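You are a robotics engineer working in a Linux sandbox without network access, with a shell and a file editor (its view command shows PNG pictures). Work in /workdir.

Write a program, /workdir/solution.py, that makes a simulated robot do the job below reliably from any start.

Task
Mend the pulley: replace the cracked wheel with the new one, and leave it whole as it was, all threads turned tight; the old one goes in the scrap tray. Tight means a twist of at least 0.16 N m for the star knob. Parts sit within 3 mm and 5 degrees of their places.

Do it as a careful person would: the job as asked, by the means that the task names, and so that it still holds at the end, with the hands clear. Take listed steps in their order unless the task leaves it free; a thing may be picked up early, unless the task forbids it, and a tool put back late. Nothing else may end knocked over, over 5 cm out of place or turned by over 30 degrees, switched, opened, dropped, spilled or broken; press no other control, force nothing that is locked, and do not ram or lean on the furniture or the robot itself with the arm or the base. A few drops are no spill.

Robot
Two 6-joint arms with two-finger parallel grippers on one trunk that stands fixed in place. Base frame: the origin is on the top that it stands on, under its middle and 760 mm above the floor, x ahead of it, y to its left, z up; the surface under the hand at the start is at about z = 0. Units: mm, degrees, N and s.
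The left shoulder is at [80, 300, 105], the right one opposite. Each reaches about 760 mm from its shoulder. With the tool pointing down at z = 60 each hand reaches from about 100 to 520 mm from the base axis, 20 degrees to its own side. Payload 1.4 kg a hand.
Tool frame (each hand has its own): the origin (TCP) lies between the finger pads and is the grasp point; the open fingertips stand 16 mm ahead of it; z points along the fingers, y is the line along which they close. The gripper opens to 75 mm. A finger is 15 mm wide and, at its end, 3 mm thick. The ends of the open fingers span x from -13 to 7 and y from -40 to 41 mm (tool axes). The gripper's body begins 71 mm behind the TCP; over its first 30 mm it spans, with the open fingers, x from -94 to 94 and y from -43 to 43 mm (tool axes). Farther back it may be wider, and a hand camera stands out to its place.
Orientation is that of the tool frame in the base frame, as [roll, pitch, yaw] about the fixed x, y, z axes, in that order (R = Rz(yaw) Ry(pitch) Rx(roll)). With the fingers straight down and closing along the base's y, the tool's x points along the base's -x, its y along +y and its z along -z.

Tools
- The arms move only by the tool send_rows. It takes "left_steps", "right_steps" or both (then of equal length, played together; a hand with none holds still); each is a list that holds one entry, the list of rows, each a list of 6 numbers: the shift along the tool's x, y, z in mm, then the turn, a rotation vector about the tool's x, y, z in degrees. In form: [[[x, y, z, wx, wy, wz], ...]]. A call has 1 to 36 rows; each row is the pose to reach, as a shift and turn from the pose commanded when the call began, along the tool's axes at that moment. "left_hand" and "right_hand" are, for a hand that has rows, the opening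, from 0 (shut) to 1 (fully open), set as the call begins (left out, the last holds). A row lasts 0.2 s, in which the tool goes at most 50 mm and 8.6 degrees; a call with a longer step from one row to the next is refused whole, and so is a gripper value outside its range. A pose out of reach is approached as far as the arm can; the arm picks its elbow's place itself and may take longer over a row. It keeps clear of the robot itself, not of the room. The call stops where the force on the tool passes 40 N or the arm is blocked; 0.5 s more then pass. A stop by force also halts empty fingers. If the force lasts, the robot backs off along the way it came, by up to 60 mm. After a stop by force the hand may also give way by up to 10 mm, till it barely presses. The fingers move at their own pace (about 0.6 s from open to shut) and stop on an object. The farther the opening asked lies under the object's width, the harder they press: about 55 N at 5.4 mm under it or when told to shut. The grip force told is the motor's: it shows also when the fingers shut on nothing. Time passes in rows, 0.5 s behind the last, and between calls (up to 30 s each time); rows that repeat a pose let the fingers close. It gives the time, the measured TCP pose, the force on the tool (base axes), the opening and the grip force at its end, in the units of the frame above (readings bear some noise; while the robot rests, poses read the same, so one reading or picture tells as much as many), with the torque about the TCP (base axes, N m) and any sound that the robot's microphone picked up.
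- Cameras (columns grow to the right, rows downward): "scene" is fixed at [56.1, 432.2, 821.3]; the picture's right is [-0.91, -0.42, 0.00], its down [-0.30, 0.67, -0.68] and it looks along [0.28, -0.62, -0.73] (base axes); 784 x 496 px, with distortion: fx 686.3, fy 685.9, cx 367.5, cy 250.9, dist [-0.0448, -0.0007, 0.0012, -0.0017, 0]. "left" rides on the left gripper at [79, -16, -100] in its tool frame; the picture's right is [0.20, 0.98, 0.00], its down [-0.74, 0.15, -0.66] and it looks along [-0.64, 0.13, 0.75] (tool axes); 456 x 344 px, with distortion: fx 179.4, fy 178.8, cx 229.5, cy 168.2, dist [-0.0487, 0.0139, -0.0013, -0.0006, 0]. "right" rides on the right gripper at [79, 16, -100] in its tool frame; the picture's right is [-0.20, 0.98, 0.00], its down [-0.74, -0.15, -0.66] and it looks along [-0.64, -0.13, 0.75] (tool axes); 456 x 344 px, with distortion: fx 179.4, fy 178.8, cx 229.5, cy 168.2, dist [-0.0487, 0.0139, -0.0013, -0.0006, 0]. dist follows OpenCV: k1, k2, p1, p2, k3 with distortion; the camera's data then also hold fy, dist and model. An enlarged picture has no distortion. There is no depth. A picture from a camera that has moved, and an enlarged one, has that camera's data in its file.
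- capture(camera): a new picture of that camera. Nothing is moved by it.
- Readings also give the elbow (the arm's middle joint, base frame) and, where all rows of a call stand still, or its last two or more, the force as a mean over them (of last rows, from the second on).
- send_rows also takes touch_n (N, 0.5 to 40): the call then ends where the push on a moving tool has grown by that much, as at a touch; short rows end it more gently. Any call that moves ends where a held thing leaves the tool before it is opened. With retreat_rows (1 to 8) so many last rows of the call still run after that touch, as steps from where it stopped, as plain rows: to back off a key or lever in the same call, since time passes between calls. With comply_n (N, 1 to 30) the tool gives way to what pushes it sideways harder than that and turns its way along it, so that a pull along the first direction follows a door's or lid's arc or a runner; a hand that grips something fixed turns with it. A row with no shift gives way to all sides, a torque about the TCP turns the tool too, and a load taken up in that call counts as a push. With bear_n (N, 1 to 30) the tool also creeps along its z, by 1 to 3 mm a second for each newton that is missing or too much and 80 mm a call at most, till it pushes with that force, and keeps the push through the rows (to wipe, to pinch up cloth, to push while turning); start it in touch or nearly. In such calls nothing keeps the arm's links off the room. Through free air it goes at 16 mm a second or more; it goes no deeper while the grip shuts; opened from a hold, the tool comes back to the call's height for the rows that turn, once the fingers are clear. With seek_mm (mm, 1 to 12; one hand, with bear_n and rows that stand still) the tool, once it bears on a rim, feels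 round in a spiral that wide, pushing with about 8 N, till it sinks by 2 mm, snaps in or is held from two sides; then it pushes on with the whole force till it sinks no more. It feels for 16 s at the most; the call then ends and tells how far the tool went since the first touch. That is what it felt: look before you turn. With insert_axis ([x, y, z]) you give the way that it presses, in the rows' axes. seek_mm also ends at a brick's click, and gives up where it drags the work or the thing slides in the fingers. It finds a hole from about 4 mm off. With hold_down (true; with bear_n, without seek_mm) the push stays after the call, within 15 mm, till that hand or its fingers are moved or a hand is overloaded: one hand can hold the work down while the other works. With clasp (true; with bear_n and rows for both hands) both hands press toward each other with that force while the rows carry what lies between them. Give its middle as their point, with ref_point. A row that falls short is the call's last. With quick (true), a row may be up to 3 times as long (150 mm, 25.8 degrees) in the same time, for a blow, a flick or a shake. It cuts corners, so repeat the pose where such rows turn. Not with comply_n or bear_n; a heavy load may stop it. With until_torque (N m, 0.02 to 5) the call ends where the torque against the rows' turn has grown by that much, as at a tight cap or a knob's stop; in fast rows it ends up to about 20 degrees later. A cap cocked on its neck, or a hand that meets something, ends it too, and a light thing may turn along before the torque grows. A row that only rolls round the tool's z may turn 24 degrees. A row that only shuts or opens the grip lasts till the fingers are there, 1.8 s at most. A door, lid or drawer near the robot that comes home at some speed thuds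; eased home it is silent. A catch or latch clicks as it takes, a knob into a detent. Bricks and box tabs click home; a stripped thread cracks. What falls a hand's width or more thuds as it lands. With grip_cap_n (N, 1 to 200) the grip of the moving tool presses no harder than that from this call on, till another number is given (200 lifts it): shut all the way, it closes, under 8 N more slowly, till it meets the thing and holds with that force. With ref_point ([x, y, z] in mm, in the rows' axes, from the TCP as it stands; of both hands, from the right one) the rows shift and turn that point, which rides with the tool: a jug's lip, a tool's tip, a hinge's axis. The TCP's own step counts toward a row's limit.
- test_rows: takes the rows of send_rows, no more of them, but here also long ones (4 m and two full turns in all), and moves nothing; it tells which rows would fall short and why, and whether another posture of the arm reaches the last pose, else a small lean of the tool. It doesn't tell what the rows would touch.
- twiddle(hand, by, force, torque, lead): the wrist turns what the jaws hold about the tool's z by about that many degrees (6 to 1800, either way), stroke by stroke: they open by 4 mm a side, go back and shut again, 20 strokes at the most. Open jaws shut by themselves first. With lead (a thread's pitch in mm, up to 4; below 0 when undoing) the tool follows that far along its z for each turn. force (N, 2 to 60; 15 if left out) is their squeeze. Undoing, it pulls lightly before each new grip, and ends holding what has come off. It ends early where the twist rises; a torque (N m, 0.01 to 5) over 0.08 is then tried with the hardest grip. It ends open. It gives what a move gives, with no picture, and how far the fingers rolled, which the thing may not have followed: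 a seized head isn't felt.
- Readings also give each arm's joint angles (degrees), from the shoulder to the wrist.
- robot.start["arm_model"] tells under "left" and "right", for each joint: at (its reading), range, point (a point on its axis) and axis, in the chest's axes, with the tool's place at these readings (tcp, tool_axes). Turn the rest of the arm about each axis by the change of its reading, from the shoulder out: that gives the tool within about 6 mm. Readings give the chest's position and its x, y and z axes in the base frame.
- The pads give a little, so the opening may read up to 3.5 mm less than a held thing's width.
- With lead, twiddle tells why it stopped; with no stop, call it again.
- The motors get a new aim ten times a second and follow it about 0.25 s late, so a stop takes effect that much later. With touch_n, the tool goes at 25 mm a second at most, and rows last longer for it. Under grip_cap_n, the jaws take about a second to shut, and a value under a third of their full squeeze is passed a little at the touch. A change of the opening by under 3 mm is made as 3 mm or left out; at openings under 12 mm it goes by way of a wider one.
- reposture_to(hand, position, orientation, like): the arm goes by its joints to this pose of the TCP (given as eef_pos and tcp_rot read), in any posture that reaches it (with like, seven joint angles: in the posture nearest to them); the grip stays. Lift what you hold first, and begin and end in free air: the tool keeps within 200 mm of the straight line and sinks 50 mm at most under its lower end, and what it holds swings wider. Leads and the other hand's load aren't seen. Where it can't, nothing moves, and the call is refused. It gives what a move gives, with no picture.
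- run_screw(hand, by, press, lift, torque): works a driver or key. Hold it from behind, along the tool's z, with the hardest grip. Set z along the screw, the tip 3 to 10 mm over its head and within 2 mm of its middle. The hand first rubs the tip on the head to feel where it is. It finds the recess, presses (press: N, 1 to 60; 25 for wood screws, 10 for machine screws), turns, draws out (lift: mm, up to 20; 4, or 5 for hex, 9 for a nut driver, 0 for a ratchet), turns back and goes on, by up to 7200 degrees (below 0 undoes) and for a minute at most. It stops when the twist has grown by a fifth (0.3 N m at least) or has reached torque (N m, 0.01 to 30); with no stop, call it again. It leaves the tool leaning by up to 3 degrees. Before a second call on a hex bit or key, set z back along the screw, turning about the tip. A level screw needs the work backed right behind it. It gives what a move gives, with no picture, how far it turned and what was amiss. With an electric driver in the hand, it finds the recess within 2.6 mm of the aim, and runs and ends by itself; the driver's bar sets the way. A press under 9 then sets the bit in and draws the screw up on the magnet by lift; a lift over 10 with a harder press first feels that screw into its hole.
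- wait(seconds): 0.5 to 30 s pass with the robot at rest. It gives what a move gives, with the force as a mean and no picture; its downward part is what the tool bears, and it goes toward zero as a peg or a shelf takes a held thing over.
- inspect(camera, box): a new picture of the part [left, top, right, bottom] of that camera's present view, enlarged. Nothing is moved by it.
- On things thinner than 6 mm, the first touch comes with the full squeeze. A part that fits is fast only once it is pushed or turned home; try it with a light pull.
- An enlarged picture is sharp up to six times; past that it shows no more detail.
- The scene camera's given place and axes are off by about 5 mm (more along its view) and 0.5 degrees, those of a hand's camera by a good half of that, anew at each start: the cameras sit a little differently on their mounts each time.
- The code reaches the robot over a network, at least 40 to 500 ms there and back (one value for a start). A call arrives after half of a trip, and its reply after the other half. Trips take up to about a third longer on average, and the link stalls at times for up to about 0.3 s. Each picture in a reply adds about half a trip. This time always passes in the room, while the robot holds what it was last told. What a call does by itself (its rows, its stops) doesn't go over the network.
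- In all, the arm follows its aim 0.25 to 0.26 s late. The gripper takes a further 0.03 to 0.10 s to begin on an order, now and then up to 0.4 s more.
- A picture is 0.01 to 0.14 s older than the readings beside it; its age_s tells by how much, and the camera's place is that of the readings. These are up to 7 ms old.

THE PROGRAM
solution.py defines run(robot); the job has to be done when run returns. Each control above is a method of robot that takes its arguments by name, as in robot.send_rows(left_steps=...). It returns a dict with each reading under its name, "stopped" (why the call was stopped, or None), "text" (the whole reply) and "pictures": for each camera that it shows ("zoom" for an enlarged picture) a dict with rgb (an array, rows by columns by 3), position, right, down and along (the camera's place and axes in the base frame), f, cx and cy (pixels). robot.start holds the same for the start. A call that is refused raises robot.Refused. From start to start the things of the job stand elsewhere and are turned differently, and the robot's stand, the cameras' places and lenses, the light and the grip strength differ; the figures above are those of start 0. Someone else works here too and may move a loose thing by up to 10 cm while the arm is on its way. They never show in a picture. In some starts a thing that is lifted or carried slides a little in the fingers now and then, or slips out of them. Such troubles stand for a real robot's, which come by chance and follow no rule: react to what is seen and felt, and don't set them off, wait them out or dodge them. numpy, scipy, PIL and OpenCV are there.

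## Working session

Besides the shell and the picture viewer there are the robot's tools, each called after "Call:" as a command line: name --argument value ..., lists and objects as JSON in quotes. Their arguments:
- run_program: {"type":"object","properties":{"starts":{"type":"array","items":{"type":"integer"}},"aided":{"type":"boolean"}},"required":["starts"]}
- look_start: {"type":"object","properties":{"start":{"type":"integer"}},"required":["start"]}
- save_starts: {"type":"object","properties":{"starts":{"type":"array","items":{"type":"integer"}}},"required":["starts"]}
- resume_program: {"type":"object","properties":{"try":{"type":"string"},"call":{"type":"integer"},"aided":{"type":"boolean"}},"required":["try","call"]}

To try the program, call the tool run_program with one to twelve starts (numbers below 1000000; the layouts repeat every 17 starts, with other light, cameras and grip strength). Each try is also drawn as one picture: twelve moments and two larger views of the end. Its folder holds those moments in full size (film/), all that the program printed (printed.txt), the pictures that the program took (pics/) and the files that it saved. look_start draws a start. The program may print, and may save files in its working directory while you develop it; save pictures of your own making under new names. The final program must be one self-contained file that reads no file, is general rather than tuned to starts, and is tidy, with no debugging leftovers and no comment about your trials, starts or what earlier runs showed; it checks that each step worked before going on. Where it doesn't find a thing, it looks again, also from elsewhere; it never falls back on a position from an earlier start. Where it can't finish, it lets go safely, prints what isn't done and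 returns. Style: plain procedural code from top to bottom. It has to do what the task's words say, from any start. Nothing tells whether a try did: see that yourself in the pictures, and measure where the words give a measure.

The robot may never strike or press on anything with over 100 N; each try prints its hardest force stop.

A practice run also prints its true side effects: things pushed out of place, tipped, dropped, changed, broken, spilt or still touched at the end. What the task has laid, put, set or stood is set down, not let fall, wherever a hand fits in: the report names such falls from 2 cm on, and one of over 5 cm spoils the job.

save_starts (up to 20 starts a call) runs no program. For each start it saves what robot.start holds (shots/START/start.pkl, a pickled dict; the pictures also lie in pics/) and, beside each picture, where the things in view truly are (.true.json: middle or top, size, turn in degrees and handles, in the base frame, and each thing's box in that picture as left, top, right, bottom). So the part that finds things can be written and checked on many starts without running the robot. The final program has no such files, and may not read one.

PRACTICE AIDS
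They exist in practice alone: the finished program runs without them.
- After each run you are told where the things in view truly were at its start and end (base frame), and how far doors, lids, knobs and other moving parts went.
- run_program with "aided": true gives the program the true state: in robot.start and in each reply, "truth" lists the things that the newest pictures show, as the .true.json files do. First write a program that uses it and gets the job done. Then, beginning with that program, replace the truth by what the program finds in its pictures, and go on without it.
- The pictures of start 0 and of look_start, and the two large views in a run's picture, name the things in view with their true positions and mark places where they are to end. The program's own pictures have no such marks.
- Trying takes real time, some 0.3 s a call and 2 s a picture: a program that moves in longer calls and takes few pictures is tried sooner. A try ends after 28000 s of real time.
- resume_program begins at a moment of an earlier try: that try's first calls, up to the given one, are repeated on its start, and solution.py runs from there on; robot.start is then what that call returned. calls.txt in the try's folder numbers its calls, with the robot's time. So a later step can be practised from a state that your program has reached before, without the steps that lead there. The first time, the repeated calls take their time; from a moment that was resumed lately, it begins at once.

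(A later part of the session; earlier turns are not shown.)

Call:
run_program --starts '[158,159,161,162,164,165,166]' --aided false

```text
start 158: the program ran to its end; ended at 1131 s after 533 calls; force stops 0; side effects: none; picture: runs/023_start158/film.png
truly, at the start (base frame, mm): pulley block middle [275.0, 15.0, 48.0], turned -123.0 degrees; new wheel middle [445.0, 265.0, 26.0], turned -84.0 degrees; pulley cover middle [258.0, 25.0, 76.0], turned -123.0 degrees; star knob middle [258.0, 25.0, 95.0], turned -123.0 degrees; cracked wheel middle [258.0, 25.0, 38.0], turned -123.0 degrees; scrap tray top [404.0, -215.0, 4.0], turned -96.0 degrees; table box left latch middle [337.0, -377.0, 119.0], turned to 148.0 degrees (shut 0.0, open 150.0); left pulley parts tray middle [370.0, 258.0, 8.0], turned -84.0 degrees; scrap tray middle [404.0, -215.0, 17.0], turned -96.0 degrees; storage box middle [340.0, -550.0, 80.0], turned -89.0 degrees; tee shirt middle [536.0, 510.0, 22.0], its own corners (two of the hem, then the upper outer ends) [[791.0, 396.0, 3.0], [790.0, 559.0, 9.0], [446.0, 605.0, 35.0], [435.0, 403.0, 46.0]], the middle of its top edge [315.0, 514.0, 8.0], 34% lying open; table box carry handle middle [587.0, -540.0, 18.0], turned to -0.0 degrees (shut 0.0, open 92.0); box lid middle [600.0, -540.0, 7.0], turned -92.0 degrees; green t-shirt middle [113.0, -530.0, 30.0], its own corners (two of the hem, then the upper outer ends) [[36.0, -509.0, 2.0], [102.0, -559.0, 5.0], [101.0, -616.0, 1.0], [58.0, -441.0, 1.0]], the middle of its top edge [212.0, -555.0, 9.0], 18% lying open; cable pulley leaflet middle [688.0, 9.0, 133.0], turned -104.0 degrees; table box right latch middle [343.0, -723.0, 119.0], turned to 148.0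 degrees (shut 0.0, open 150.0)
truly, at the end (base frame, mm): pulley block middle [274.0, 15.0, 48.0], turned -122.0 degrees; new wheel middle [258.0, 26.0, 38.0], turned -133.0 degrees; pulley cover middle [258.0, 26.0, 76.0], turned -123.0 degrees; star knob middle [258.0, 25.0, 95.0], turned -95.0 degrees; cracked wheel middle [404.0, -217.0, 26.0], turned -166.0 degrees; scrap tray top [404.0, -215.0, 4.0], turned -96.0 degrees; table box left latch middle [337.0, -377.0, 119.0], turned to 148.0 degrees (shut 0.0, open 150.0); left pulley parts tray middle [370.0, 258.0, 8.0], turned -84.0 degrees; scrap tray middle [404.0, -215.0, 17.0], turned -96.0 degrees; storage box middle [340.0, -550.0, 80.0], turned -89.0 degrees; green t-shirt middle [113.0, -530.0, 30.0], its own corners (two of the hem, then the upper outer ends) [[36.0, -509.0, 2.0], [102.0, -559.0, 5.0], [101.0, -616.0, 1.0], [58.0, -441.0, 1.0]], the middle of its top edge [212.0, -555.0, 9.0], 18% lying open; tee shirt middle [536.0, 510.0, 22.0], its own corners (two of the hem, then the upper outer ends) [[791.0, 396.0, 3.0], [790.0, 559.0, 9.0], [446.0, 605.0, 35.0], [435.0, 403.0, 46.0]], the middle of its top edge [315.0, 514.0, 8.0], 34% lying open; table box right latch middle [343.0, -723.0, 119.0], turned to 148.0 degrees (shut 0.0, open 150.0); table box carry handle middle [587.0, -540.0, 18.0], turned to -0.0 degrees (shut 0.0, open 92.0); box lid middle [600.0, -540.0, 7.0], turned -92.0 degrees
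truly, parts that move: table box left latch turns from 0 (shut) to 150 (open) degrees: 148 at the start, 148 to 148 on the way, 148 at the end; table box carry handle turns from 0 (shut) to 92 (open) degrees: -0 at the start, -0 to -0 on the way, -0 at the end; table box right latch turns from 0 (shut) to 150 (open) degrees: 148 at the start, 148 to 148 on the way, 148 at the end
The pulley is mended.

start 159: the program ran to its end; ended at 1179 s after 535 calls; force stops 0; side effects: none; picture: runs/023_start159/film.png
truly, at the start (base frame, mm): pulley block middle [247.0, -2.0, 48.0], turned -118.0 degrees; new wheel middle [396.0, 235.0, 26.0], turned -84.0 degrees; pulley cover middle [230.0, 7.0, 76.0], turned -118.0 degrees; star knob middle [230.0, 7.0, 95.0], turned -118.0 degrees; cracked wheel middle [230.0, 7.0, 38.0], turned -118.0 degrees; scrap tray top [319.0, -229.0, 4.0], turned -98.0 degrees; table box left latch middle [287.0, -377.0, 119.0], turned to 148.0 degrees (shut 0.0, open 150.0); left pulley parts tray middle [321.0, 227.0, 8.0], turned -84.0 degrees; scrap tray middle [319.0, -229.0, 17.0], turned -98.0 degrees; tee shirt middle [486.0, 510.0, 22.0], its own corners (two of the hem, then the upper outer ends) [[741.0, 396.0, 3.0], [740.0, 559.0, 9.0], [396.0, 605.0, 35.0], [385.0, 403.0, 46.0]], the middle of its top edge [265.0, 514.0, 8.0], 34% lying open; storage box middle [290.0, -550.0, 80.0], turned -89.0 degrees; table box carry handle middle [537.0, -540.0, 18.0], turned to -0.0 degrees (shut 0.0, open 92.0); box lid middle [550.0, -540.0, 7.0], turned -92.0 degrees; cable pulley leaflet middle [665.0, -14.0, 133.0], turned -85.0 degrees; shorts middle [489.0, 709.0, 10.0], its own corners (two of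 the hem, then the upper outer ends) [[227.0, 806.0, 2.0], [277.0, 575.0, 2.0], [742.0, 638.0, 14.0], [687.0, 836.0, 2.0]], the middle of its top edge [722.0, 720.0, 6.0], 49% lying open
truly, at the end (base frame, mm): pulley block middle [245.0, 0.0, 48.0], turned -117.0 degrees; new wheel middle [227.0, 9.0, 38.0], turned -141.0 degrees; pulley cover middle [227.0, 8.0, 76.0], turned -117.0 degrees; star knob middle [227.0, 9.0, 95.0], turned -85.0 degrees; cracked wheel middle [318.0, -230.0, 26.0], turned -166.0 degrees; scrap tray top [319.0, -229.0, 4.0], turned -98.0 degrees; table box left latch middle [287.0, -377.0, 119.0], turned to 148.0 degrees (shut 0.0, open 150.0); scrap tray middle [319.0, -229.0, 17.0], turned -98.0 degrees; left pulley parts tray middle [321.0, 227.0, 8.0], turned -84.0 degrees; storage box middle [290.0, -550.0, 80.0], turned -89.0 degrees; tee shirt middle [486.0, 510.0, 22.0], its own corners (two of the hem, then the upper outer ends) [[741.0, 396.0, 3.0], [740.0, 559.0, 9.0], [396.0, 605.0, 35.0], [385.0, 403.0, 46.0]], the middle of its top edge [265.0, 514.0, 8.0], 34% lying open; table box carry handle middle [537.0, -540.0, 18.0], turned to -0.0 degrees (shut 0.0, open 92.0); box lid middle [550.0, -540.0, 7.0], turned -92.0 degrees
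truly, parts that move: table box left latch turns from 0 (shut) to 150 (open) degrees: 148 at the start, 148 to 148 on the way, 148 at the end; table box carry handle turns from 0 (shut) to 92 (open) degrees: -0 at the start, -0 to -0 on the way, -0 at the end; table box right latch turns from 0 (shut) to 150 (open) degrees: 148 at the start, 148 to 148 on the way, 148 at the end
The pulley is mended.

start 161: the program ran to its end; ended at 1113 s after 562 calls; force stops 0; side effects: none; picture: runs/023_start161/film.png
truly, at the start (base frame, mm): pulley block middle [358.0, -8.0, 48.0], turned -97.0 degrees; new wheel middle [353.0, 222.0, 26.0], turned -90.0 degrees; pulley cover middle [339.0, -6.0, 76.0], turned -97.0 degrees; star knob middle [339.0, -6.0, 95.0], turned -97.0 degrees; cracked wheel middle [339.0, -6.0, 38.0], turned -97.0 degrees; scrap tray top [314.0, -236.0, 4.0], turned -92.0 degrees; scrap tray middle [314.0, -236.0, 17.0], turned -92.0 degrees; left pulley parts tray middle [278.0, 222.0, 8.0], turned -90.0 degrees; tee shirt middle [436.0, 510.0, 22.0], its own corners (two of the hem, then the upper outer ends) [[691.0, 396.0, 3.0], [690.0, 559.0, 9.0], [346.0, 605.0, 35.0], [335.0, 403.0, 46.0]], the middle of its top edge [215.0, 514.0, 8.0], 34% lying open; table box carry handle middle [487.0, -540.0, 18.0], turned to -0.0 degrees (shut 0.0, open 92.0); box lid middle [500.0, -540.0, 7.0], turned -92.0 degrees; storage box middle [240.0, -550.0, 80.0], turned -89.0 degrees; cable pulley leaflet middle [576.0, 0.0, 133.0], turned -85.0 degrees; shorts middle [439.0, 709.0, 10.0], its own corners (two of the hem, then the upper outer ends) [[177.0, 806.0, 2.0], [227.0, 575.0, 2.0], [692.0, 638.0, 14.0], [637.0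, 836.0, 2.0]], the middle of its top edge [672.0, 720.0, 6.0], 49% lying open
truly, at the end (base frame, mm): pulley block middle [358.0, -9.0, 48.0], turned -97.0 degrees; new wheel middle [338.0, -6.0, 38.0], turned -125.0 degrees; pulley cover middle [339.0, -7.0, 76.0], turned -97.0 degrees; star knob middle [338.0, -6.0, 95.0], turned -75.0 degrees; cracked wheel middle [313.0, -237.0, 26.0], turned -136.0 degrees; scrap tray top [314.0, -236.0, 4.0], turned -92.0 degrees; table box left latch middle [237.0, -377.0, 119.0], turned to 148.0 degrees (shut 0.0, open 150.0); scrap tray middle [314.0, -236.0, 17.0], turned -92.0 degrees; left pulley parts tray middle [278.0, 222.0, 8.0], turned -90.0 degrees; storage box middle [240.0, -550.0, 80.0], turned -89.0 degrees; tee shirt middle [436.0, 510.0, 22.0], its own corners (two of the hem, then the upper outer ends) [[691.0, 396.0, 3.0], [690.0, 559.0, 9.0], [346.0, 605.0, 35.0], [335.0, 403.0, 46.0]], the middle of its top edge [215.0, 514.0, 8.0], 34% lying open; table box carry handle middle [487.0, -540.0, 18.0], turned to -0.0 degrees (shut 0.0, open 92.0); green t-shirt middle [13.0, -530.0, 30.0], its own corners (two of the hem, then the upper outer ends) [[-64.0, -509.0, 2.0], [2.0, -559.0, 5.0], [1.0, -616.0, 1.0], [-42.0, -441.0, 1.0]], the middle of its top edge [112.0, -555.0, 9.0], 18% lying open; box lid middle [500.0, -540.0, 7.0], turned -92.0 degrees; table box right latch middle [243.0, -723.0, 119.0], turned to 148.0 degrees (shut 0.0, open 150.0); cable pulley leaflet middle [576.0, 0.0, 133.0], turned -85.0 degrees
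truly, parts that move: table box carry handle turns from 0 (shut) to 92 (open) degrees: -0 at the start, -0 to -0 on the way, -0 at the end; table box right latch turns from 0 (shut) to 150 (open) degrees: 148 at the start, 148 to 148 on the way, 148 at the end; table box left latch turns from 0 (shut) to 150 (open) degrees: 148 at the start, 148 to 148 on the way, 148 at the end
The pulley is mended.

start 162: the program ran to its end; ended at 1142 s after 527 calls; force stops 0; side effects: none; picture: runs/023_start162/film.png
truly, at the start (base frame, mm): pulley block middle [253.0, 37.0, 48.0], turned -89.0 degrees; new wheel middle [458.0, 283.0, 26.0], turned -87.0 degrees; pulley cover middle [233.0, 36.0, 76.0], turned -89.0 degrees; star knob middle [233.0, 36.0, 95.0], turned -89.0 degrees; cracked wheel middle [233.0, 36.0, 38.0], turned -89.0 degrees; scrap tray top [352.0, -231.0, 4.0], turned -68.0 degrees; table box left latch middle [337.0, -377.0, 119.0], turned to 148.0 degrees (shut 0.0, open 150.0); left pulley parts tray middle [383.0, 279.0, 8.0], turned -87.0 degrees; scrap tray middle [352.0, -231.0, 17.0], turned -68.0 degrees; storage box middle [340.0, -550.0, 80.0], turned -89.0 degrees; tee shirt middle [536.0, 510.0, 22.0], its own corners (two of the hem, then the upper outer ends) [[791.0, 396.0, 3.0], [790.0, 559.0, 9.0], [446.0, 605.0, 35.0], [435.0, 403.0, 46.0]], the middle of its top edge [315.0, 514.0, 8.0], 34% lying open; table box carry handle middle [587.0, -540.0, 18.0], turned to -0.0 degrees (shut 0.0, open 92.0); box lid middle [600.0, -540.0, 7.0], turned -92.0 degrees; green t-shirt middle [113.0, -530.0, 30.0], its own corners (two of the hem, then the upper outer ends) [[36.0, -509.0, 2.0], [102.0,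 -559.0, 5.0], [101.0, -616.0, 1.0], [58.0, -441.0, 1.0]], the middle of its top edge [212.0, -555.0, 9.0], 18% lying open; cable pulley leaflet middle [709.0, -3.0, 133.0], turned -86.0 degrees; table box right latch middle [343.0, -723.0, 119.0], turned to 148.0 degrees (shut 0.0, open 150.0)
truly, at the end (base frame, mm): pulley block middle [252.0, 37.0, 48.0], turned -89.0 degrees; new wheel middle [232.0, 36.0, 38.0], turned -146.0 degrees; pulley cover middle [233.0, 36.0, 76.0], turned -90.0 degrees; star knob middle [233.0, 36.0, 95.0], turned -125.0 degrees; cracked wheel middle [352.0, -231.0, 26.0], turned -137.0 degrees; scrap tray top [353.0, -231.0, 4.0], turned -68.0 degrees; table box left latch middle [337.0, -377.0, 119.0], turned to 148.0 degrees (shut 0.0, open 150.0); scrap tray middle [353.0, -231.0, 17.0], turned -68.0 degrees; left pulley parts tray middle [383.0, 279.0, 8.0], turned -87.0 degrees; storage box middle [340.0, -550.0, 80.0], turned -89.0 degrees; green t-shirt middle [113.0, -530.0, 30.0], its own corners (two of the hem, then the upper outer ends) [[36.0, -509.0, 2.0], [102.0, -559.0, 5.0], [101.0, -616.0, 1.0], [58.0, -441.0, 1.0]], the middle of its top edge [212.0, -555.0, 9.0], 18% lying open; tee shirt middle [536.0, 510.0, 22.0], its own corners (two of the hem, then the upper outer ends) [[791.0, 396.0, 3.0], [790.0, 559.0, 9.0], [446.0, 605.0, 35.0], [435.0, 403.0, 46.0]], the middle of its top edge [315.0, 514.0, 8.0], 34% lying open; table box right latch middle [343.0, -723.0, 119.0], turned to 148.0 degrees (shut 0.0, open 150.0); table box carry handle middle [587.0, -540.0, 18.0], turned to -0.0 degrees (shut 0.0, open 92.0)
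truly, parts that move: table box left latch turns from 0 (shut) to 150 (open) degrees: 148 at the start, 148 to 148 on the way, 148 at the end; table box carry handle turns from 0 (shut) to 92 (open) degrees: -0 at the start, -0 to -0 on the way, -0 at the end; table box right latch turns from 0 (shut) to 150 (open) degrees: 148 at the start, 148 to 148 on the way, 148 at the end
The pulley is mended.

start 164: the program ran to its end; ended at 1263 s after 546 calls; force stops 0; side effects: none; picture: runs/023_start164/film.png
truly, at the start (base frame, mm): pulley block middle [375.0, 8.0, 48.0], turned -84.0 degrees; new wheel middle [442.0, 231.0, 26.0], turned -100.0 degrees; pulley cover middle [355.0, 6.0, 76.0], turned -84.0 degrees; star knob middle [355.0, 6.0, 95.0], turned -84.0 degrees; cracked wheel middle [355.0, 6.0, 38.0], turned -84.0 degrees; scrap tray top [409.0, -243.0, 4.0], turned -85.0 degrees; table box left latch middle [337.0, -377.0, 119.0], turned to 148.0 degrees (shut 0.0, open 150.0); scrap tray middle [409.0, -243.0, 17.0], turned -85.0 degrees; left pulley parts tray middle [369.0, 244.0, 8.0], turned -100.0 degrees; storage box middle [340.0, -550.0, 80.0], turned -89.0 degrees; tee shirt middle [536.0, 510.0, 22.0], its own corners (two of the hem, then the upper outer ends) [[791.0, 396.0, 3.0], [790.0, 559.0, 9.0], [446.0, 605.0, 35.0], [435.0, 403.0, 46.0]], the middle of its top edge [315.0, 514.0, 8.0], 34% lying open; table box carry handle middle [587.0, -540.0, 18.0], turned to -0.0 degrees (shut 0.0, open 92.0); box lid middle [600.0, -540.0, 7.0], turned -92.0 degrees; cable pulley leaflet middle [708.0, 21.0, 133.0], turned -98.0 degrees
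truly, at the end (base frame, mm): pulley block middle [375.0, 8.0, 48.0], turned -84.0 degrees; new wheel middle [355.0, 6.0, 38.0], turned -139.0 degrees; pulley cover middle [356.0, 5.0, 76.0], turned -84.0 degrees; star knob middle [355.0, 6.0, 95.0], turned -25.0 degrees; cracked wheel middle [409.0, -243.0, 26.0], turned -127.0 degrees; scrap tray top [409.0, -243.0, 4.0], turned -85.0 degrees; table box left latch middle [337.0, -377.0, 119.0], turned to 148.0 degrees (shut 0.0, open 150.0); left pulley parts tray middle [368.0, 244.0, 8.0], turned -100.0 degrees; scrap tray middle [409.0, -243.0, 17.0], turned -85.0 degrees; storage box middle [340.0, -550.0, 80.0], turned -89.0 degrees; green t-shirt middle [113.0, -530.0, 30.0], its own corners (two of the hem, then the upper outer ends) [[36.0, -509.0, 2.0], [102.0, -559.0, 5.0], [101.0, -616.0, 1.0], [58.0, -441.0, 1.0]], the middle of its top edge [212.0, -555.0, 9.0], 18% lying open; tee shirt middle [536.0, 510.0, 22.0], its own corners (two of the hem, then the upper outer ends) [[791.0, 396.0, 3.0], [790.0, 559.0, 9.0], [446.0, 605.0, 35.0], [435.0, 403.0, 46.0]], the middle of its top edge [315.0, 514.0, 8.0], 34% lying open; table box right latch middle [343.0, -723.0, 119.0], turned to 148.0 degrees (shut 0.0, open 150.0); table box carry handle middle [587.0, -540.0, 18.0], turned to -0.0 degrees (shut 0.0, open 92.0); box lid middle [600.0, -540.0, 7.0], turned -92.0 degrees
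truly, parts that move: table box left latch turns from 0 (shut) to 150 (open) degrees: 148 at the start, 148 to 148 on the way, 148 at the end; table box carry handle turns from 0 (shut) to 92 (open) degrees: -0 at the start, -0 to -0 on the way, -0 at the end; table box right latch turns from 0 (shut) to 150 (open) degrees: 148 at the start, 148 to 148 on the way, 148 at the end
The pulley is mended.

start 165: the program ran to its end; ended at 1257 s after 555 calls; force stops 0; side effects: none; picture: runs/023_start165/film.png
truly, at the start (base frame, mm): pulley block middle [395.0, -21.0, 48.0], turned -84.0 degrees; new wheel middle [394.0, 223.0, 26.0], turned -93.0 degrees; pulley cover middle [376.0, -23.0, 76.0], turned -84.0 degrees; star knob middle [376.0, -23.0, 95.0], turned -84.0 degrees; cracked wheel middle [376.0, -23.0, 38.0], turned -84.0 degrees; scrap tray top [328.0, -224.0, 4.0], turned -89.0 degrees; scrap tray middle [328.0, -224.0, 17.0], turned -89.0 degrees; left pulley parts tray middle [319.0, 227.0, 8.0], turned -93.0 degrees; table box left latch middle [287.0, -427.0, 119.0], turned to 148.0 degrees (shut 0.0, open 150.0); tee shirt middle [486.0, 460.0, 22.0], its own corners (two of the hem, then the upper outer ends) [[741.0, 346.0, 3.0], [740.0, 509.0, 9.0], [396.0, 555.0, 35.0], [385.0, 353.0, 46.0]], the middle of its top edge [265.0, 464.0, 8.0], 34% lying open; storage box middle [290.0, -600.0, 80.0], turned -89.0 degrees; table box carry handle middle [537.0, -590.0, 18.0], turned to -0.0 degrees (shut 0.0, open 92.0); box lid middle [550.0, -590.0, 7.0], turned -92.0 degrees; cable pulley leaflet middle [610.0, -5.0, 133.0], turned -87.0 degrees; shorts middle [489.0, 659.0, 10.0], its own corners (two of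 the hem, then the upper outer ends) [[227.0, 756.0, 2.0], [277.0, 525.0, 2.0], [742.0, 588.0, 14.0], [687.0, 786.0, 2.0]], the middle of its top edge [722.0, 670.0, 6.0], 49% lying open
truly, at the end (base frame, mm): pulley block middle [394.0, -21.0, 48.0], turned -84.0 degrees; new wheel middle [374.0, -24.0, 38.0], turned -125.0 degrees; brass spacer middle [374.0, -23.0, 66.0], turned 176.0 degrees; pulley cover middle [375.0, -23.0, 76.0], turned -84.0 degrees; star knob middle [375.0, -23.0, 95.0], turned -61.0 degrees; cracked wheel middle [326.0, -230.0, 26.0], turned -102.0 degrees; scrap tray top [328.0, -224.0, 4.0], turned -89.0 degrees; table box left latch middle [287.0, -427.0, 119.0], turned to 148.0 degrees (shut 0.0, open 150.0); left pulley parts tray middle [317.0, 226.0, 8.0], turned -93.0 degrees; scrap tray middle [328.0, -224.0, 17.0], turned -89.0 degrees; storage box middle [290.0, -600.0, 80.0], turned -89.0 degrees; tee shirt middle [486.0, 460.0, 22.0], its own corners (two of the hem, then the upper outer ends) [[741.0, 346.0, 3.0], [740.0, 509.0, 9.0], [396.0, 555.0, 35.0], [385.0, 353.0, 46.0]], the middle of its top edge [265.0, 464.0, 8.0], 34% lying open; green t-shirt middle [63.0, -580.0, 30.0], its own corners (two of the hem, then the upper outer ends) [[-14.0, -559.0, 2.0], [52.0, -609.0, 5.0], [51.0, -666.0, 1.0], [8.0, -491.0, 1.0]], the middle of its top edge [162.0, -605.0, 9.0], 18% lying open; table box carry handle middle [537.0, -590.0, 18.0], turned to -0.0 degrees (shut 0.0, open 92.0); box lid middle [550.0, -590.0, 7.0], turned -92.0 degrees
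truly, parts that move: table box left latch turns from 0 (shut) to 150 (open) degrees: 148 at the start, 148 to 148 on the way, 148 at the end; table box carry handle turns from 0 (shut) to 92 (open) degrees: -0 at the start, -0 to -0 on the way, -0 at the end
The pulley is mended.

start 166: the program ran to its end; ended at 1140 s after 533 calls; force stops 0; side effects: none; picture: runs/023_start166/film.png
truly, at the start (base frame, mm): pulley block middle [291.0, 1.0, 48.0], turned -71.0 degrees; new wheel middle [442.0, 255.0, 26.0], turned -89.0 degrees; pulley cover middle [272.0, -5.0, 76.0], turned -71.0 degrees; star knob middle [272.0, -5.0, 95.0], turned -71.0 degrees; cracked wheel middle [272.0, -5.0, 38.0], turned -71.0 degrees; scrap tray top [434.0, -212.0, 4.0], turned -83.0 degrees; table box left latch middle [337.0, -377.0, 119.0], turned to 148.0 degrees (shut 0.0, open 150.0); left pulley parts tray middle [367.0, 253.0, 8.0], turned -89.0 degrees; scrap tray middle [434.0, -212.0, 17.0], turned -83.0 degrees; storage box middle [340.0, -550.0, 80.0], turned -89.0 degrees; tee shirt middle [536.0, 510.0, 22.0], its own corners (two of the hem, then the upper outer ends) [[791.0, 396.0, 3.0], [790.0, 559.0, 9.0], [446.0, 605.0, 35.0], [435.0, 403.0, 46.0]], the middle of its top edge [315.0, 514.0, 8.0], 34% lying open; table box carry handle middle [587.0, -540.0, 18.0], turned to -0.0 degrees (shut 0.0, open 92.0); box lid middle [600.0, -540.0, 7.0], turned -92.0 degrees; cable pulley leaflet middle [665.0, 5.0, 133.0], turned -96.0 degrees; shorts middle [539.0, 709.0, 10.0], its own corners (two of the hem, then the upper outer ends) [[277.0, 806.0, 2.0], [327.0, 575.0, 2.0], [792.0, 638.0, 14.0], [737.0, 836.0, 2.0]], the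 middle of its top edge [772.0, 720.0, 6.0], 49% lying open
truly, at the end (base frame, mm): pulley block middle [291.0, 1.0, 48.0], turned -71.0 degrees; new wheel middle [272.0, -5.0, 38.0], turned -132.0 degrees; pulley cover middle [273.0, -6.0, 76.0], turned -71.0 degrees; star knob middle [272.0, -5.0, 95.0], turned -23.0 degrees; cracked wheel middle [435.0, -213.0, 26.0], turned -107.0 degrees; scrap tray top [434.0, -212.0, 4.0], turned -83.0 degrees; table box left latch middle [337.0, -377.0, 119.0], turned to 148.0 degrees (shut 0.0, open 150.0); left pulley parts tray middle [367.0, 253.0, 8.0], turned -89.0 degrees; scrap tray middle [434.0, -212.0, 17.0], turned -83.0 degrees; storage box middle [340.0, -550.0, 80.0], turned -89.0 degrees; tee shirt middle [536.0, 510.0, 22.0], its own corners (two of the hem, then the upper outer ends) [[791.0, 396.0, 3.0], [790.0, 559.0, 9.0], [446.0, 605.0, 35.0], [435.0, 403.0, 46.0]], the middle of its top edge [315.0, 514.0, 8.0], 34% lying open; table box carry handle middle [587.0, -540.0, 18.0], turned to -0.0 degrees (shut 0.0, open 92.0); table box right latch middle [343.0, -723.0, 119.0], turned to 148.0 degrees (shut 0.0, open 150.0); box lid middle [600.0, -540.0, 7.0], turned -92.0 degrees
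truly, parts that move: table box left latch turns from 0 (shut) to 150 (open) degrees: 148 at the start, 148 to 148 on the way, 148 at the end; table box carry handle turns from 0 (shut) to 92 (open) degrees: -0 at the start, -0 to -0 on the way, -0 at the end; table box right latch turns from 0 (shut) to 150 (open) degrees: 148 at the start, 148 to 148 on the way, 148 at the end
The pulley is mended.
```

```bash
cd /workdir; cmp solution.py w/final_v7.py && cmp solution.py runs/023_start166/solution.py && echo same
grep -nE "open\(|pickle|truth|imwrite|imread|\.save\(|np\.load|import os|TODO|DEBUG" solution.py
python3 - <<'E'
from PIL import Image, ImageDraw
import glob
fs=sorted(glob.glob('runs/022_start*/film.png'))[-3:]+sorted(glob.glob('runs/023_start*/film.png'))
W,H=420,264
o=Image.new('RGB',(W*4,H*3))
for i,f in enumerate(fs):
    d=f[:-9]
    last=sorted(glob.glob(d+'/film/*'))
    im=Image.open(f).convert('RGB').crop((960,400,1280,600)).resize((W,H),Image.LANCZOS)
    ImageDraw.Draw(im).text((60,2),d[-3:],fill='yellow')
    o.paste(im,((i%4)*W,(i//4)*H))
o.save('w/last_ten_ends.png')
E
```

```text
same
```

View /workdir/w/last_ten_ends.png

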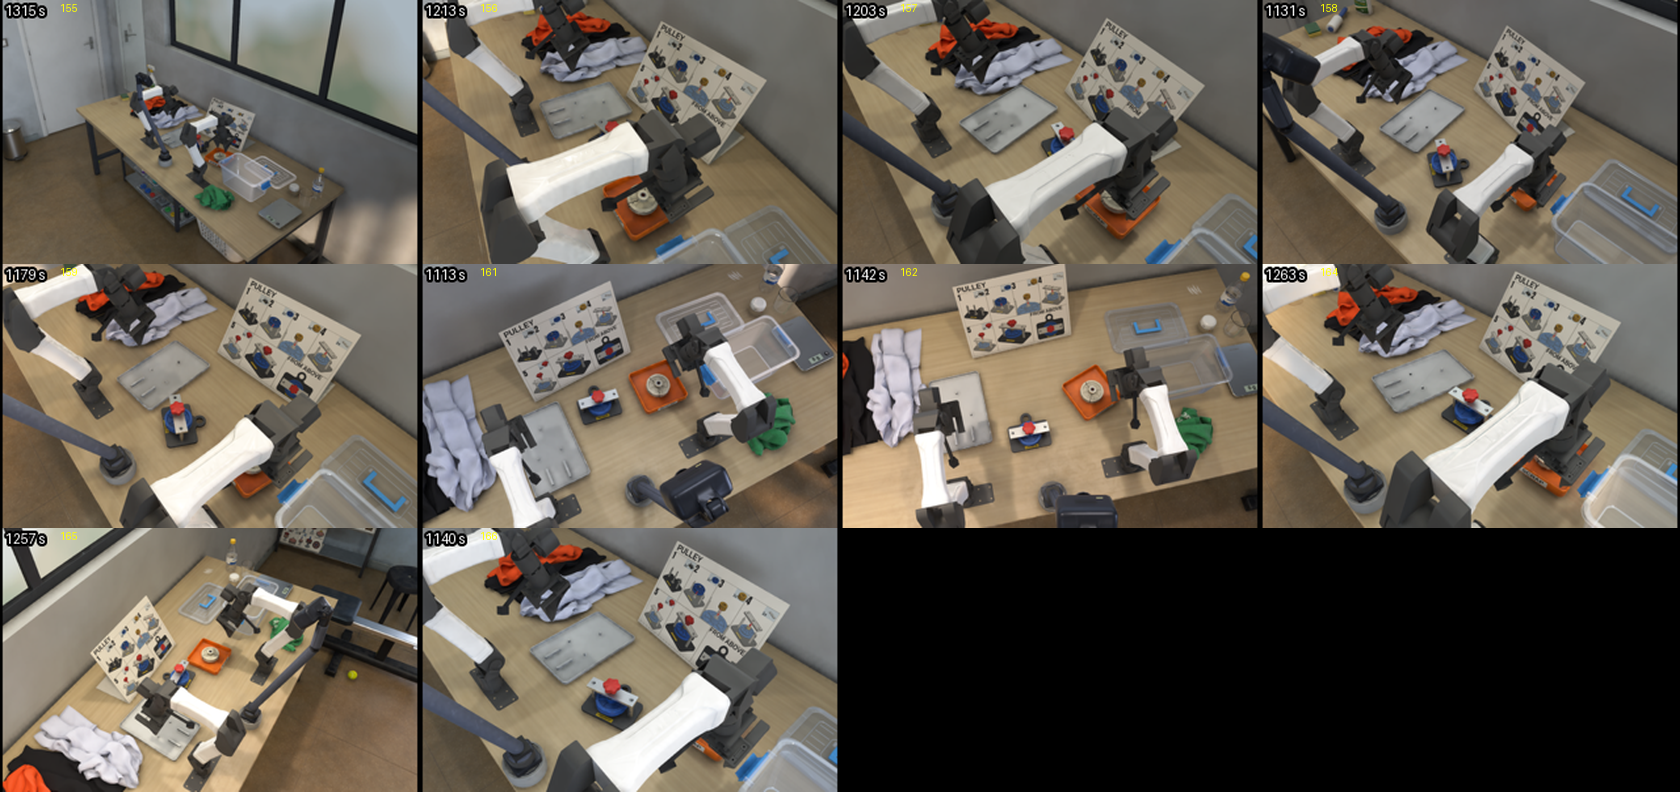

